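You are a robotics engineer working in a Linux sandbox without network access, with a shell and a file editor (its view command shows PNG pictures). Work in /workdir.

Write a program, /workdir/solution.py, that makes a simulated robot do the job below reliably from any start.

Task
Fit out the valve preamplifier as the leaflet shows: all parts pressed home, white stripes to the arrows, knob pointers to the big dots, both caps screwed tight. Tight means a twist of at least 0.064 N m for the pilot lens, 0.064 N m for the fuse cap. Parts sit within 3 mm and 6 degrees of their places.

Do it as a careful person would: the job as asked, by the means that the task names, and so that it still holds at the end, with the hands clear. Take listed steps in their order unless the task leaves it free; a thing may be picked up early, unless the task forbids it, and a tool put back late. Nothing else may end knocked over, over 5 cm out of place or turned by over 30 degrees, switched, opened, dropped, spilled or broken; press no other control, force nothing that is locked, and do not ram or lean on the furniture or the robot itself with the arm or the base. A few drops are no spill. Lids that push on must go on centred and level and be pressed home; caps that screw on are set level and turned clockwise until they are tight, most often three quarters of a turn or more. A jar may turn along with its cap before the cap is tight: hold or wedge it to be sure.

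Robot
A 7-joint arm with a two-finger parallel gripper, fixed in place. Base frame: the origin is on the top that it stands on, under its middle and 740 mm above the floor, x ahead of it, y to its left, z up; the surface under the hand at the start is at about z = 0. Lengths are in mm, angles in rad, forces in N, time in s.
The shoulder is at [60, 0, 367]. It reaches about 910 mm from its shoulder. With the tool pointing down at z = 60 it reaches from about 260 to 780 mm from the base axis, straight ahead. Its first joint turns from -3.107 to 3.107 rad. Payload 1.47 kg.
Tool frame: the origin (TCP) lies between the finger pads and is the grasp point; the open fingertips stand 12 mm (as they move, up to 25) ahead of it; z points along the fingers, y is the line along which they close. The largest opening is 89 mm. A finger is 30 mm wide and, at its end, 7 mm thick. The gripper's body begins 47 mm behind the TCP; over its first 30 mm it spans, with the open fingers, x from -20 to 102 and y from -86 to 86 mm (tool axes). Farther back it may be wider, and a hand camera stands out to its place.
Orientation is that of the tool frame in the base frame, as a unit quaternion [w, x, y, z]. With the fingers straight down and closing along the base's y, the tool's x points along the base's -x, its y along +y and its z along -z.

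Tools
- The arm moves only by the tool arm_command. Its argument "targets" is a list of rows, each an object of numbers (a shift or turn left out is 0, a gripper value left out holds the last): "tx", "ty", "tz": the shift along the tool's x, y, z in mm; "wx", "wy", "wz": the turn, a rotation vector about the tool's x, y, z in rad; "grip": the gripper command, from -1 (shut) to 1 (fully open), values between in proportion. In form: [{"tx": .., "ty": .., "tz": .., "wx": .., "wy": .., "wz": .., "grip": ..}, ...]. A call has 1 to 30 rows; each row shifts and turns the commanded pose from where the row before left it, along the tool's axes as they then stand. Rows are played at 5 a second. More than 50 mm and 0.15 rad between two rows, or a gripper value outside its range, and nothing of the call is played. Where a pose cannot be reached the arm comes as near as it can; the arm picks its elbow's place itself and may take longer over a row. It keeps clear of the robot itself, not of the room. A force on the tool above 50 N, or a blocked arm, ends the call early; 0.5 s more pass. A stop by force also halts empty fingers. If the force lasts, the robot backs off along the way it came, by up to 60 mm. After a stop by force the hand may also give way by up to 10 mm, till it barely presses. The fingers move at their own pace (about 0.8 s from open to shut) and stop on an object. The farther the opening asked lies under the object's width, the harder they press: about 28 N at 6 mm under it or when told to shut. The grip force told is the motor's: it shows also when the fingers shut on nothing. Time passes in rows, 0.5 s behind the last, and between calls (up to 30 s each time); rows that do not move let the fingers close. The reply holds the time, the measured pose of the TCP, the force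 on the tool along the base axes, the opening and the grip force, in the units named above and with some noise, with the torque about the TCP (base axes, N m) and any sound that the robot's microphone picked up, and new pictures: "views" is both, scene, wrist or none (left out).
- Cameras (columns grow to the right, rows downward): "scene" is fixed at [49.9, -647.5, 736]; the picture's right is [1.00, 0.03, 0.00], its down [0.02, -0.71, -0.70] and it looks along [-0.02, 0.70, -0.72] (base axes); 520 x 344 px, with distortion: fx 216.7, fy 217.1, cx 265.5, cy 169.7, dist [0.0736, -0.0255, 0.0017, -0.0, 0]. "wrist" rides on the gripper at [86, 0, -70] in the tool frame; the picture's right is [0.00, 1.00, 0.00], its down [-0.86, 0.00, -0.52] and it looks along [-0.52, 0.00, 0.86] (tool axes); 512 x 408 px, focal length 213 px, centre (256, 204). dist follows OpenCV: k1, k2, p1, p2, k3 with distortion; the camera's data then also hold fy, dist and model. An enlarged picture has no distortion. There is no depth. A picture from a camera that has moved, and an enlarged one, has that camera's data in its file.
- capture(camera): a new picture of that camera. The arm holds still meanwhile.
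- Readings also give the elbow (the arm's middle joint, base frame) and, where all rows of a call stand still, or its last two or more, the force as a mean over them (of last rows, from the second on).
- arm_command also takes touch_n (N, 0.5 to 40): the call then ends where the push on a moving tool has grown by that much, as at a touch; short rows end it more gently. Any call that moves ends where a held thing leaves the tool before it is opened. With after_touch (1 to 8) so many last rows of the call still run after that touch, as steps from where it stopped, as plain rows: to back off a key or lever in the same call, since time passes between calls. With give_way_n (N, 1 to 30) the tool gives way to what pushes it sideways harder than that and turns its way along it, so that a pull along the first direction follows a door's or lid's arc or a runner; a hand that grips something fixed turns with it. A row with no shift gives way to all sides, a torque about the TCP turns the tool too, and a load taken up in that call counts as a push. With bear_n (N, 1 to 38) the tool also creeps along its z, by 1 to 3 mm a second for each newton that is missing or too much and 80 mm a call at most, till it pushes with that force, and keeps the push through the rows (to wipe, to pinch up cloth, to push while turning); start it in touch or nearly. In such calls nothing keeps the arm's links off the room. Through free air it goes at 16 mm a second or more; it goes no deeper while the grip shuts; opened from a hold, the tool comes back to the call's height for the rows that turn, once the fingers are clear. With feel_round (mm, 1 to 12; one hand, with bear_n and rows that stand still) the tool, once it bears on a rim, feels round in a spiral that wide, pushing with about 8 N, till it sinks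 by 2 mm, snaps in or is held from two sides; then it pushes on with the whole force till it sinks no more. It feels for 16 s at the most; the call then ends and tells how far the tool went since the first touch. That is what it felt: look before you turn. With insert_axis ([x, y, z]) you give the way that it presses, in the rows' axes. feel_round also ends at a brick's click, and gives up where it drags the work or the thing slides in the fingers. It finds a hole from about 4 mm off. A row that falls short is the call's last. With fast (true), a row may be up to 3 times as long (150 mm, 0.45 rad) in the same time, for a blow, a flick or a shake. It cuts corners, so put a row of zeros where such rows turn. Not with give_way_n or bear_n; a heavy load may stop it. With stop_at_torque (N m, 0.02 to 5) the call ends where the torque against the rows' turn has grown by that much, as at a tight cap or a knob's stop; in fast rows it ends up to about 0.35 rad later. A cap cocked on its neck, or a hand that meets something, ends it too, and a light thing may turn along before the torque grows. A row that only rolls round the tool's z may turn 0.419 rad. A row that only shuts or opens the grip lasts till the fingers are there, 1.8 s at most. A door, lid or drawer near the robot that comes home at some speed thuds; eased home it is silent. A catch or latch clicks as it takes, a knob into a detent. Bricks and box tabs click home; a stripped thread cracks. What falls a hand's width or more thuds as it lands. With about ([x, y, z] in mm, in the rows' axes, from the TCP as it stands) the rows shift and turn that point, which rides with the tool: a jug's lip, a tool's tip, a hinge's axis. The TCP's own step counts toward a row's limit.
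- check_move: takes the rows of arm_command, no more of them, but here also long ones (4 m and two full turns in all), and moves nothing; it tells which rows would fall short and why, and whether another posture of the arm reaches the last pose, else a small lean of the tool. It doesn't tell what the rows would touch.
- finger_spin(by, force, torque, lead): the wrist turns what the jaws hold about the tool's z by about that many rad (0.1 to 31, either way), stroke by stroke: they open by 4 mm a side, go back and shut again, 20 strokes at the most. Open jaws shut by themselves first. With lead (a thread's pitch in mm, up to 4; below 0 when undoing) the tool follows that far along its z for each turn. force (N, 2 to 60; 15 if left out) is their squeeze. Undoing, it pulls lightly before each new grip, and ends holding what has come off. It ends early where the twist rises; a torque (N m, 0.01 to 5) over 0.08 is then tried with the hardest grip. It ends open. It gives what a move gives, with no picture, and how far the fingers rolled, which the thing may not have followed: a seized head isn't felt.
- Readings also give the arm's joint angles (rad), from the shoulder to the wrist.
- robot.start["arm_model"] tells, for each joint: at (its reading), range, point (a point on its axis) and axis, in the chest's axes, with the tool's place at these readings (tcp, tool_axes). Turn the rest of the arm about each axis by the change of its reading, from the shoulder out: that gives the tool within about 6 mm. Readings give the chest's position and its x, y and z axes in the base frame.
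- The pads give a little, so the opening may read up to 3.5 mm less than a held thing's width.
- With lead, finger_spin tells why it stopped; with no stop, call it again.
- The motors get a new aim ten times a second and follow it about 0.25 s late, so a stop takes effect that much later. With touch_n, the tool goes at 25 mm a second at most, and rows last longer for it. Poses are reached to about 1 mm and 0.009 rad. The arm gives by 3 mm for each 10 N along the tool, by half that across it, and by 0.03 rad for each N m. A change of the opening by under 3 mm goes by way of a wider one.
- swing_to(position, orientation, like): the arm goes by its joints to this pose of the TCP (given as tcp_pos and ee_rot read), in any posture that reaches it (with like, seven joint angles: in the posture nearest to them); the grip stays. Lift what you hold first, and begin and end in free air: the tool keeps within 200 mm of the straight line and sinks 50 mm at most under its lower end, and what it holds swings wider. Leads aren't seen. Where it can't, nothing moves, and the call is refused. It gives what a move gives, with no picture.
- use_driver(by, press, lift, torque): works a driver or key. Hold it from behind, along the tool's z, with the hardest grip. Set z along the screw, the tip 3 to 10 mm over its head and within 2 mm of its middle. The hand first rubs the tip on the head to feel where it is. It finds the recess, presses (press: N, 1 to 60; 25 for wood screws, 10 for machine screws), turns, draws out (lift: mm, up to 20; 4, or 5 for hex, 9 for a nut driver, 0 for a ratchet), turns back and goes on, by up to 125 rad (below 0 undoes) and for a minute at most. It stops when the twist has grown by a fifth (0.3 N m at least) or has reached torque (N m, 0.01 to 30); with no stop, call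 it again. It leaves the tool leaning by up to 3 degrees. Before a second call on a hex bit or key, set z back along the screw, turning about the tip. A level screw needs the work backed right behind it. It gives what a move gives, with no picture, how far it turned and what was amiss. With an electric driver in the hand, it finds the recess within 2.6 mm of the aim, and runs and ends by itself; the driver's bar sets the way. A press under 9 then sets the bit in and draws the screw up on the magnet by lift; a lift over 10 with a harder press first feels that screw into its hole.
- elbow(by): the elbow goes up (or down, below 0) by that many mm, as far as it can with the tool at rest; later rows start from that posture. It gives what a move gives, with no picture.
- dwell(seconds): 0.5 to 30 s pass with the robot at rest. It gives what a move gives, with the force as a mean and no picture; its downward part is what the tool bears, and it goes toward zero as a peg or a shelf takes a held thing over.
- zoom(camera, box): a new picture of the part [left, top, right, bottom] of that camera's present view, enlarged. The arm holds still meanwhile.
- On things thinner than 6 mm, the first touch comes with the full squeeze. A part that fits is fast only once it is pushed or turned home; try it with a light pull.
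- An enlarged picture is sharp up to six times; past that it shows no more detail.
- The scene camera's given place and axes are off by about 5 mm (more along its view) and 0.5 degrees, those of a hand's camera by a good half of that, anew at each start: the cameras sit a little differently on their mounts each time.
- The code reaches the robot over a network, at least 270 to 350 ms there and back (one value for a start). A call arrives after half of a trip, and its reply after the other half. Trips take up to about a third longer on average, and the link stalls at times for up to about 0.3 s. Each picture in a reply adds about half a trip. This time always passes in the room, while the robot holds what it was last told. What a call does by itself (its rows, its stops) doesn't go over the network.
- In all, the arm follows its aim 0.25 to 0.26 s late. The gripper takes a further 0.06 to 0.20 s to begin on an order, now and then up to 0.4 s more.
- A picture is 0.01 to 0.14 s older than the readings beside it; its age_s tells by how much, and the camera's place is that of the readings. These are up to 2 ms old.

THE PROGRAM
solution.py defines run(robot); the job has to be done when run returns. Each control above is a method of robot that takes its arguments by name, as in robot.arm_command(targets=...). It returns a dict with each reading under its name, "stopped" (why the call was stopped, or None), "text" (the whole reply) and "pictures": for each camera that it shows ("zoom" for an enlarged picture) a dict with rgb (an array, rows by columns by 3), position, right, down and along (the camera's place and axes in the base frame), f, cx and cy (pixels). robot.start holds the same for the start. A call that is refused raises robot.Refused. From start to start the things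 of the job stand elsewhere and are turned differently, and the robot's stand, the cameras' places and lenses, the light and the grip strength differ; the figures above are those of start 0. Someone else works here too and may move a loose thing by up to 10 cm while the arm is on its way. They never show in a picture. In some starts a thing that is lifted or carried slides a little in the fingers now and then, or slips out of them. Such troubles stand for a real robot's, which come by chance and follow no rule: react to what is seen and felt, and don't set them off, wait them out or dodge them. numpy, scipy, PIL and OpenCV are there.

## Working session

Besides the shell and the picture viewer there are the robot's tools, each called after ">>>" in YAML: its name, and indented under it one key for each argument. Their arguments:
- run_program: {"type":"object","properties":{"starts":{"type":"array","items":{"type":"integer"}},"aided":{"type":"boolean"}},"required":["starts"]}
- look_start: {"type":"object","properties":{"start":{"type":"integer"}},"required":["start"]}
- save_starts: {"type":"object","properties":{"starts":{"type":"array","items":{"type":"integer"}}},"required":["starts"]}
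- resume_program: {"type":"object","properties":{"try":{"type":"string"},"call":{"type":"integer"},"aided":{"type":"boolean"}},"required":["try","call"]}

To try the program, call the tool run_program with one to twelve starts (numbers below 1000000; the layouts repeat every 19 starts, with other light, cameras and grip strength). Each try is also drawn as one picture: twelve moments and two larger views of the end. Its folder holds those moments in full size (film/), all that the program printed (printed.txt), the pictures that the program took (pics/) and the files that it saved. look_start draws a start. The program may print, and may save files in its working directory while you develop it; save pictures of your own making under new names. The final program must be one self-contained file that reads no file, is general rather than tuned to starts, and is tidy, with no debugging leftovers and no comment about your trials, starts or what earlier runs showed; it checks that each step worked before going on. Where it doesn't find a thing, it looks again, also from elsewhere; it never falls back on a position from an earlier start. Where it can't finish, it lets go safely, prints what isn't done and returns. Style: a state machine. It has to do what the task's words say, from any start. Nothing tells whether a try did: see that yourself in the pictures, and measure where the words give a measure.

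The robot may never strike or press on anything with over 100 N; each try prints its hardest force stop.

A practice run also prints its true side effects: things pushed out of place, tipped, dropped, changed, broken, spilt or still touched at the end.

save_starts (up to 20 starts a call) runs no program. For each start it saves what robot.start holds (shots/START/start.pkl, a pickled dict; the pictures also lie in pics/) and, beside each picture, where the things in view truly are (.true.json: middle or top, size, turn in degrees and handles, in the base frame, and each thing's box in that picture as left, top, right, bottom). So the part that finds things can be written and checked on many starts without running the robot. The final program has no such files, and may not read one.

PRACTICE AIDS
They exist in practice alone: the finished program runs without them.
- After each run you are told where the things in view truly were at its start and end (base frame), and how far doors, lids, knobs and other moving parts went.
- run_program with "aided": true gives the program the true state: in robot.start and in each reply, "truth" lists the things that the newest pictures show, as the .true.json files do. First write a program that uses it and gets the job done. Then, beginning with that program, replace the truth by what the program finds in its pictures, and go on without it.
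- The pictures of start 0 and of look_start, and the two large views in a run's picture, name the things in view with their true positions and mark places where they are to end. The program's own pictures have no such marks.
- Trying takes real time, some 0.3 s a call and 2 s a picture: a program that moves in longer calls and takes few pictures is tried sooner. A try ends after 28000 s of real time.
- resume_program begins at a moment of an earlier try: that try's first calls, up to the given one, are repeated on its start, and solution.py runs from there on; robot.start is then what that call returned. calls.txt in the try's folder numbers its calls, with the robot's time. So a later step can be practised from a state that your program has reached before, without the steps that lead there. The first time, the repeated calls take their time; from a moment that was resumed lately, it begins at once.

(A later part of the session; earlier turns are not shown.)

```bash
cd /workdir; grep -h -B1 -A3 "chassis 0.[0-4]" runs/021_start*/debug.txt | cut -c1-200 | head -70; grep -h "seated" runs/021_start*/debug.txt | awk '{print $3}' | sort -n | head -12 | tr '\n' ' '; echo; grep -c . runs/021_start60/debug.txt; sed -n 1,45p runs/021_start60/debug.txt | cut -c1-210
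```

```text
 take miss [-0.1  0.3 -0.5] width 36.7 force [ 0.2 -0.2  0.3] 27.7
 chassis 0.34 [-0.5 -0.1 -0. ] chassis again [-5.1  7.1  0. ]
 chassis 0.75 [-1.   0.4 -0. ] in hand: 0.67/0.67 [-2. -1.  0.]  share 0.50 moved [-0.4 -0.  -0.2] 0.3 TRUE[ 0.7 -1.2  3.2] tilt 0/0 yaw 2.0
 trim [ 0.2 -1. ] [-0.2  0.6] [0.6 0.4] [-0.3 -0.3] [-0.3 -0.4] put [ 1.1 -2.1 -3. ] [ 1.4 -2.2 -0.3] True
 seated: share 0.84 [-0.2 -0.3 -1.4] mark 1.0 0.63 TRUE[ 1.8 -3.6  0. ] tilt 0/0 yaw 2.2
--
 take miss [0.2 0.5 0.2] width 30.7 force [-1.1 -0.1 -0.1] 27.5
 chassis 0.37 [-0.3  0.4 -0. ] chassis again [ 2.9 -8.  -0. ]
 chassis 0.92 [-2.8  1.3  0. ] chassis again [ 0.1 -0.1  0. ]
 in hand: 0.67/0.49 [ 5.   -1.    0.05] SLID share 0.55 moved [ 4.8 -0.   4.7] 3.0 TRUE[-0.2 -0.9  5.1] tilt 0/3 yaw 0.1
 trim [-1.  -1.1] [-0.1 -0. ] [-0.1 -0. ] [-0.1 -0. ] [-0.1 -0. ] put [ 0.5 -1.6  9.5] [-0.2  0.4  0.3] False felt [ 1.   6.  -4.5] [-0.6 -0.4 -0.2] True stopped in row 3: it sank and bears again, or 
--
 take miss [0.5 0.2 0. ] width 27.7 force [ 0.2 -0.3  0.2] 27.9
 chassis 0.33 [-0.1 -0.1  0. ] chassis again [3.5 2.7 0. ]
 chassis 0.91 [-0.8  1.3 -0. ] in hand: 0.61/0.61 [0. 1. 0.]  share 0.51 moved [-0.2 -0.  -0.1] 0.2 TRUE[-3.   1.   0.7] tilt 0/0 yaw 7.1
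 trim [ 0.8 -0.9] [-0.3 -0.9] [0.2 0.2] [0.2 0.2] [0.2 0.2] put [ 0.5 -0.7 13.4] [ 0.  -0.4  0.3] False felt [-1.5  1.  -0.6] [ 1.1 -0.8  0.4] True stopped in row 3: it sank and bears again, or is hel
 seated: share 0.66 [0.1 0.2 0. ] mark -145.5 0.06 TRUE[-4.4  1.5  0.5] tilt 0/0 yaw 7.1
--
 take miss [ 0.3 -0.2 -0.1] width 28.1 force [-1.   0.   0.5] 28.3
 chassis 0.41 [ 0.2  0.3 -0. ] chassis again [-5.1  5.6 -0. ]
 chassis 0.89 [ 0.2  0.2 -0. ] in hand: 0.70/0.70 [ 1.    1.   -0.05]  share 0.50 moved [ 0.1 -0.   0.1] 0.2 TRUE[ 0.2 -2.1  1.1] tilt 0/0 yaw 4.5
 trim [-0.1 -0.5] [0.1 0.3] [0.1 0.3] [0.1 0.3] [0.1 0.3] put [ 0.4 -1.4 -0.5] [ 1.2 -3.2 -2.1] True
 seated: share 0.93 [0.3 0.1 0.2] mark 0.0 0.00 TRUE[ 1.1 -4.   0.5] tilt 0/0 yaw 5.3
--
 take miss [ 0.3 -0.2 -0.3] width 27.9 force [ 0.3 -1.7  0.2] 28.1
 chassis 0.45 [ 0.1 -0.8  0. ] in hand: 0.55/0.30 [ 6.   -1.    0.05] SLID share 0.52 moved [ 4.2 -0.   6.2] 2.6 TRUE[ 0.4 -0.5  6.5] tilt 1/3 yaw -2.8
 trim [-1.2 -0.6] [1.  0.6] [-0.3 -0.1] [-0.3 -0.1] [-0.3 -0.1] put [-0.1 -0.1  8. ] [-0.7  0.1  0. ] False felt [-0.  -2.5 -6. ] [ 0.  -1.7  0.9] True stopped in row 3: it sank and bears again, or is
 seated: share 0.60 [-0.   0.   0.3] mark 0.0 0.00 TRUE[ 1.5 -4.9  0.5] tilt 0/0 yaw -2.7
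== left shield t 1099
--
 take miss [ 0.1 -0.1 -0.3] width 39.4 force [0.1 0.6 2. ] 27.9
 chassis 0.44 [-0.6 -1.  -0. ] chassis again [ 1.6 -8.1 -0. ]
 chassis 0.79 [-1.6 -0.7  0. ] in hand: 0.65/0.57 [1.  0.  0.1]  share 0.27 moved [ 0.1 -0.   0.1] 0.1 TRUE[-0.4 -4.9 -0.5] tilt 0/0
 trim [-0.5 -0.1] [ 0.6 -0.5] [-0.3 -0.1] [-0.3 -0.1] [-0.3 -0.1] put [-0.1  1.1 31. ] [-0.3  3.4  1.4] False felt [-0.2  8.1  0.3] [-0.3  0.7  2. ] False stopped in row 3: it sank and bears again, or
 pressed [ 1.4  1.  -0.7] [-1.7 -0.1  8.7]
--
 take miss [-0.5  0.5 -1. ] width 38.9 force [-0.8 -0.5 -0.4] 28.0
 chassis 0.40 [ 0.6  0.4 -0. ] chassis again [-0.2  0.4  0. ]
 chassis 0.41 [ 0.3  0.1 -0. ] chassis again [-0.1  0.1  0. ]
 in hand: 0.75/0.75 [0. 0. 0.]  share 0.82 moved [0. 0. 0.] 0.4 TRUE[ 2.3  2.2 -0.5] tilt 0/1
 trim [-0.4  0.7] [0.2 0.4] [ 0.4 -0.8] [ 0.3 -0.8] [-0.5  0.1] put [ 0.2 -0.5 35.6] [-0.3  0.2  0.3] False felt [-2.9  1.4 -0.5] [0.2 0.6 0. ] True stopped in row 3: it sank and bears again, or is he
 seated: share 0.33 [-0.2  0.3 -0.3] mark 0.0 0.00 TRUE[ 0.   3.8 -0.4] tilt 0/0
--
 take miss [0.8 0.6 1. ] width 34.8 force [-0.1 -0.1 -0.5] 28.2
 chassis 0.45 [0.3 0.8 0. ] in hand: 0.73/0.73 [1. 0. 0.]  share 0.59 moved [0.  0.  0.2] 0.1 TRUE[ 0.5 -2.3  0.2] tilt 1/0 yaw 0.2
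 trim [ 0.6 -0.7] [-0.7  0.8] [0.8 0.9] [-0.9 -0.4] [ 0.9 -0.6] put [ 0.3 -0.1 13.8] [-1.   1.   0.9] False felt [-0.2 -0.8 12.9] [0.7 0.4 7. ] False None
put: the input transformer did not go in
 recover [557. -63. 137.] [0.7 0.4 7. ] 34.3 None [0.339, 0.443, -0.473, 2.119, 0.342, 0.641, -1.925] TRUE[-0.  -4.2  1.1] tilt 5/1 yaw -0.8
 straighten [0.367, 0.363, -0.51, 2.11, 0.272, 0.731, -1.857] -> [-0.073, -0.337, -0.045, 2.169, -0.014, 1.307, -1.143]
 chassis 0.41 [1.1 0.1 0. ] chassis again [-1.8  8.   0. ]
 chassis 0.93 [-0.1  0.2  0. ] in hand: 0.75/0.72 [ 1.    1.   -0.05]  share 0.48 moved [-0.1 -0.  -0.1] 0.0 TRUE[-0.3 -3.3  1. ] tilt 5/0 yaw -0.8
 trim [ 0.1 -0.4] [0.3 0.6] [0.3 0.8] [-0.2 -0.5] [0.2 0.3] put [ 0.6  0.2 12.8] [-0.9 -0.5  0.9] False felt [-0.1 -0.8 -1.1] [ 1.7 -0.3 -2.7] True stopped in row 3: it sank and bears again, or is hel
 seated: share 0.85 [ 0.1 -0.1 -0.3] mark 1.5 0.07 TRUE[ 0.7 -3.7  0. ] tilt 0/0 yaw 0.2
--
 take miss [-0.2 -0.7  0.6] width 34.8 force [-0.2  0.6  0.6] 27.7
 chassis 0.39 [0.1 0.6 0. ] chassis again [ 3.9 -7.4 -0. ]
 chassis 0.96 [ 1.3 -0.3  0. ] in hand: 0.71/0.71 [-1.    0.   -0.05]  share 0.48 moved [-0.3  0.  -0.5] 0.4 TRUE[-3.7  3.2 -0.4] tilt 0/0 yaw 1.8
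 trim [-0.2  1.1] [0.4 0.2] [-0.7  0.2] [ 0.8 -0.2] [-0.4  0.4] put [ 1.5 -0.6  0.5] [ 4.  0. -3.] True
 seated: share 0.88 [ 0.2  0.4 -0.9] mark 0.0 0.00 TRUE[-2.7  2.2  0. ] tilt 0/0 yaw 2.2
--
 take miss [ 0.   0.  -0.4] width 21.8 force [-0.4 -0.6 -0.6] 28.0
 chassis 0.47 [ 0.1  0.3 -0. ] in hand: 0.81/0.28 [ 4. -3.  0.] SLID share 0.68 moved [ 3.7 -0.   2.5] 0.1 TRUE[1.7 1.7 3.5] tilt 1/0 yaw 1.3
 trim [-0.2  0.7] [-0.1 -0.3] [-0.1 -0.3] [-0.1 -0.3] [-0.1 -0.3] put [ 0.6  0.7 10.4] [-0.8  1.   0.7] False felt [-5.1  1.6 -3.7] [ 0.  -0.5  0.4] True stopped in row 3: it sank and bears again, or 
 seated: share 0.36 [ 0.1 -0.  -0.1] mark 0.0 0.00 TRUE[-4.1  2.8 -0.3] tilt 0/0 yaw 1.2
 straighten [0.483, -0.607, -1.335, 3.021, 0.574, 0.199, -1.759] -> [-0.279, -0.335, -0.063, 2.168, -0.023, 1.307, -0.695]
--
 take miss [ 0.1 -0.3  0.5] width 21.5 force [0.3 0.3 0.6] 27.9
 chassis 0.43 [-0.1  0.8 -0. ] chassis again [-1.5  5.5  0. ]
 chassis 0.42 [-0.7  0.1  0. ] chassis again [0.6 1.4 0. ]
 in hand: 0.83/0.83 [ 1. -1.  0.]  share 0.31 moved [ 0.6 -0.   0.4] 0.2 TRUE[ 0.5 -1.7  0.7] tilt 0/0 yaw -1.8
0.07 0.33 0.33 0.36 0.37 0.47 0.47 0.48 0.49 0.58 0.60 0.60 
180
 straighten [-0.215, -1.197, -0.956, 2.374, -0.878, 1.679, -0.735] -> [-1.442, -0.333, -0.051, 2.166, -0.017, 1.311, -1.147]
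survey [ 488.1 -177.3   -0. ] 179.9 19 [-4.238 -1.496 -5.714  0.002  0.004  0.002]
== left power valve t 121
 study power valve [ 501.6 -334.1   18.4] [-0.92  0.38 -0.01] merit 0.30 share 0.62 mark 0.71 views 2 TRUE[0.4 0.1 0.6] tilt 90/91
 plan 2.2 seat slant 60 gap 7.0 w 36.8
 still there: share 0.65 moved [0.  0.5 0.5]
 take miss [ 0.8 -0.1 -0.3] width 37.0 force [ 0.5 -0.1  0.1] 27.8
 chassis 0.77 [-0.3  0.3 -0. ] in hand: 0.54/0.54 [ 0.    1.   -0.05]  share 0.53 moved [ 0.3 -0.   0. ] 0.5 TRUE[-0.1 -0.3 -0.3] tilt 1/1 yaw -0.0
 trim [0.4 0. ] [0.4 0. ] [0.4 0. ] [0.4 0. ] [0.4 0. ] put [0.3 0.4 0.1] [-1.1  0.4  0.6] True
 seated: share 0.79 [-0.2 -0.1  0.2] mark 0.3 0.63 TRUE[-0.1 -0.6 -0. ] tilt 0/0 yaw 0.1
== right power valve t 175
 study power valve [ 806.3 -338.4   18.3] [-0.99 -0.16 -0.03] merit 0.37 share 0.61 mark 0.82 views 2 TRUE[-0.3 -0.6  0.7] tilt 90/92
 plan 1.8 seat slant 45 gap 7.0 w 36.8
 still there: share 0.63 moved [-0.3 -0.3 -0.4]
 take miss [ 1.1 -3.1  5.9] width 36.6 force [-0.7 -0.4  5.4] 27.6
 chassis 0.90 [-0.4  0.3 -0. ] in hand: 0.44/0.44 [0. 1. 0.]  share 0.46 moved [0.2 0.  0.1] 0.0 TRUE[ 0.1 -0.5 -0.1] tilt 3/0 yaw -15.2
 trim [1.1 0.4] [-1.  -0.3] [0.8 0.2] [-0.4 -0.7] [-0.   0.7] put [ 0.6 -0.7 13.9] [ 0.8 -0.1  0.7] False felt [ 2.4 -0.1 11.1] [2.4 2.2 6.1] False None
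put: the power valve did not go in
 recover [ 547. -224.  142.] [2.4 2.2 6.1] 36.6 None [-0.211, 0.473, -0.014, 2.112, -1.302, 0.752, -0.81] TRUE[-0.4 -0.2  0.8] tilt 1/0 yaw -14.8
 straighten [-0.22, 0.384, -0.002, 2.133, -1.227, 0.789, -0.909] -> [-0.4, -0.33, -0.035, 2.162, -0.009, 1.312, -1.152]
 chassis 0.92 [-0.1  0.1 -0. ] in hand: 0.47/0.47 [0. 0. 0.]  share 0.42 moved [-0.2  0.   0.1] 0.4 TRUE[-1.   0.3  0.8] tilt 2/0 yaw -14.9
 trim [0.2 0.2] [0.2 0.2] [0.2 0.2] [0.2 0.2] [0.2 0.2] put [ 1.1  0.2 11.3] [-0.3  0.3  0.8] False felt [-3.7  1.2  9.3] [-1.6  1.2 10.5] False None
put: the power valve did not go in
 recover [ 541. -223.  140.] [-1.6  1.2 10.5] 36.6 None [-0.255, 0.454, 0.028, 2.161, -1.424, 0.744, -0.733] TRUE[0.2 0.7 2.1] tilt 3/2 yaw -15.7
 straighten [-0.265, 0.363, 0.038, 2.183, -1.347, 0.756, -0.838] -> [-0.37, -0.335, -0.058, 2.168, -0.017, 1.311, -1.147]
 chassis 0.91 [-0.2  0.3 -0. ] in hand: 0.45/0.35 [-2.    0.    0.05] SLID share 0.44 moved [ 0.8  0.  -4. ] 3.2 TRUE[ 0.4 -0.3 -0.4] tilt 1/3 yaw -15.2
 trim [1.  0.5] [ 0.2 -0.6] [-0.8  0. ] [-0.   0.8] [ 0.3 -1. ] put [ 0.4 -0.1 14.1] [ 0.1 -0.5  0.7] False felt [-5.3  9.1  3.8] [1.7 1.5 5.7] False None
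 pressed [0.5 0.5 0. ] [-0.8  1.4  6.7]
 seated: share 0.71 [-0.2  0.1  0.1] mark 2.4 0.43 TRUE[-0.1 -0.6 -0. ] tilt 0/0 yaw 3.1
== rectifier t 344
 study rectifier [876.8 -42.2  46.6] [-0. -0.  1.] merit 0.49 share 0.59 mark 0.58 views 2 TRUE[0.2 0.2 0.4] tilt 0/0 yaw -0.1
 plan 0.8 seat slant 30 gap 7.0 w 28
 still there: share 0.55 moved [ 0.5  0.2 -0. ]
 take miss [-0.4 -0.5 -0.8] width 31.0 force [-0.4 -0.1  0.3] 28.3
 chassis 0.89 [ 0.3  0.3 -0. ] in hand: 0.62/0.62 [0. 1. 0.]  share 0.64 moved [ 0. -0. -0.] 0.2 TRUE[ 0.1 -0.5 -0. ] tilt 0/0 yaw -0.1
 trim [ 0.1 -0.4] [ 0.1 -0.4] [ 0.1 -0.4] [ 0.1 -0.4] [ 0.1 -0.4] put [-0.3  0.3  0.2] [-1.   0.9 -1.2] True
 seated: share 0.73 [-0.1 -0.2  1.1] mark 0.0 0.00 TRUE[-0.1 -0.7  0.5] tilt 0/0 yaw 0.1
== left pre valve t 392
 straighten [0.819, 0.356, -1.239, 2.482, -0.367, 0.232, 1.281] -> [-0.539, -0.333, 0.021, 2.166, 0.009, 1.311, 0.759]
 study pre valve [692.3  95.   38.5] [-0.  0.  1.] merit 0.44 share 0.75 mark 0.77 views 2 TRUE[-0.3 -1.   0.5] tilt 0/0 yaw -0.6
 plan 0.0 seat slant 0 gap 7.0 w 28
 still there: share 0.62 moved [-0.2 -0.7 -0. ]
 take miss [ 0.6  0.1 -0. ] width 27.9 force [ 0.  -0.2  0.8] 27.8
 chassis 0.95 [-0.1  0.1  0. ] in hand: 0.56/0.54 [ 0.   1.  -0.1]  share 0.49 moved [-0.1  0.  -0.1] 0.1 TRUE[ 0.1 -0.3  0.6] tilt 0/0 yaw 0.0
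 trim [-0.8 -0. ] [ 0.2 -0.4] [-0.1 -0.3] [-0.1 -0.3] [-0.1 -0.3] put [-0.1  0.3  0.2] [-0.7  0.1 -0.6] True
```

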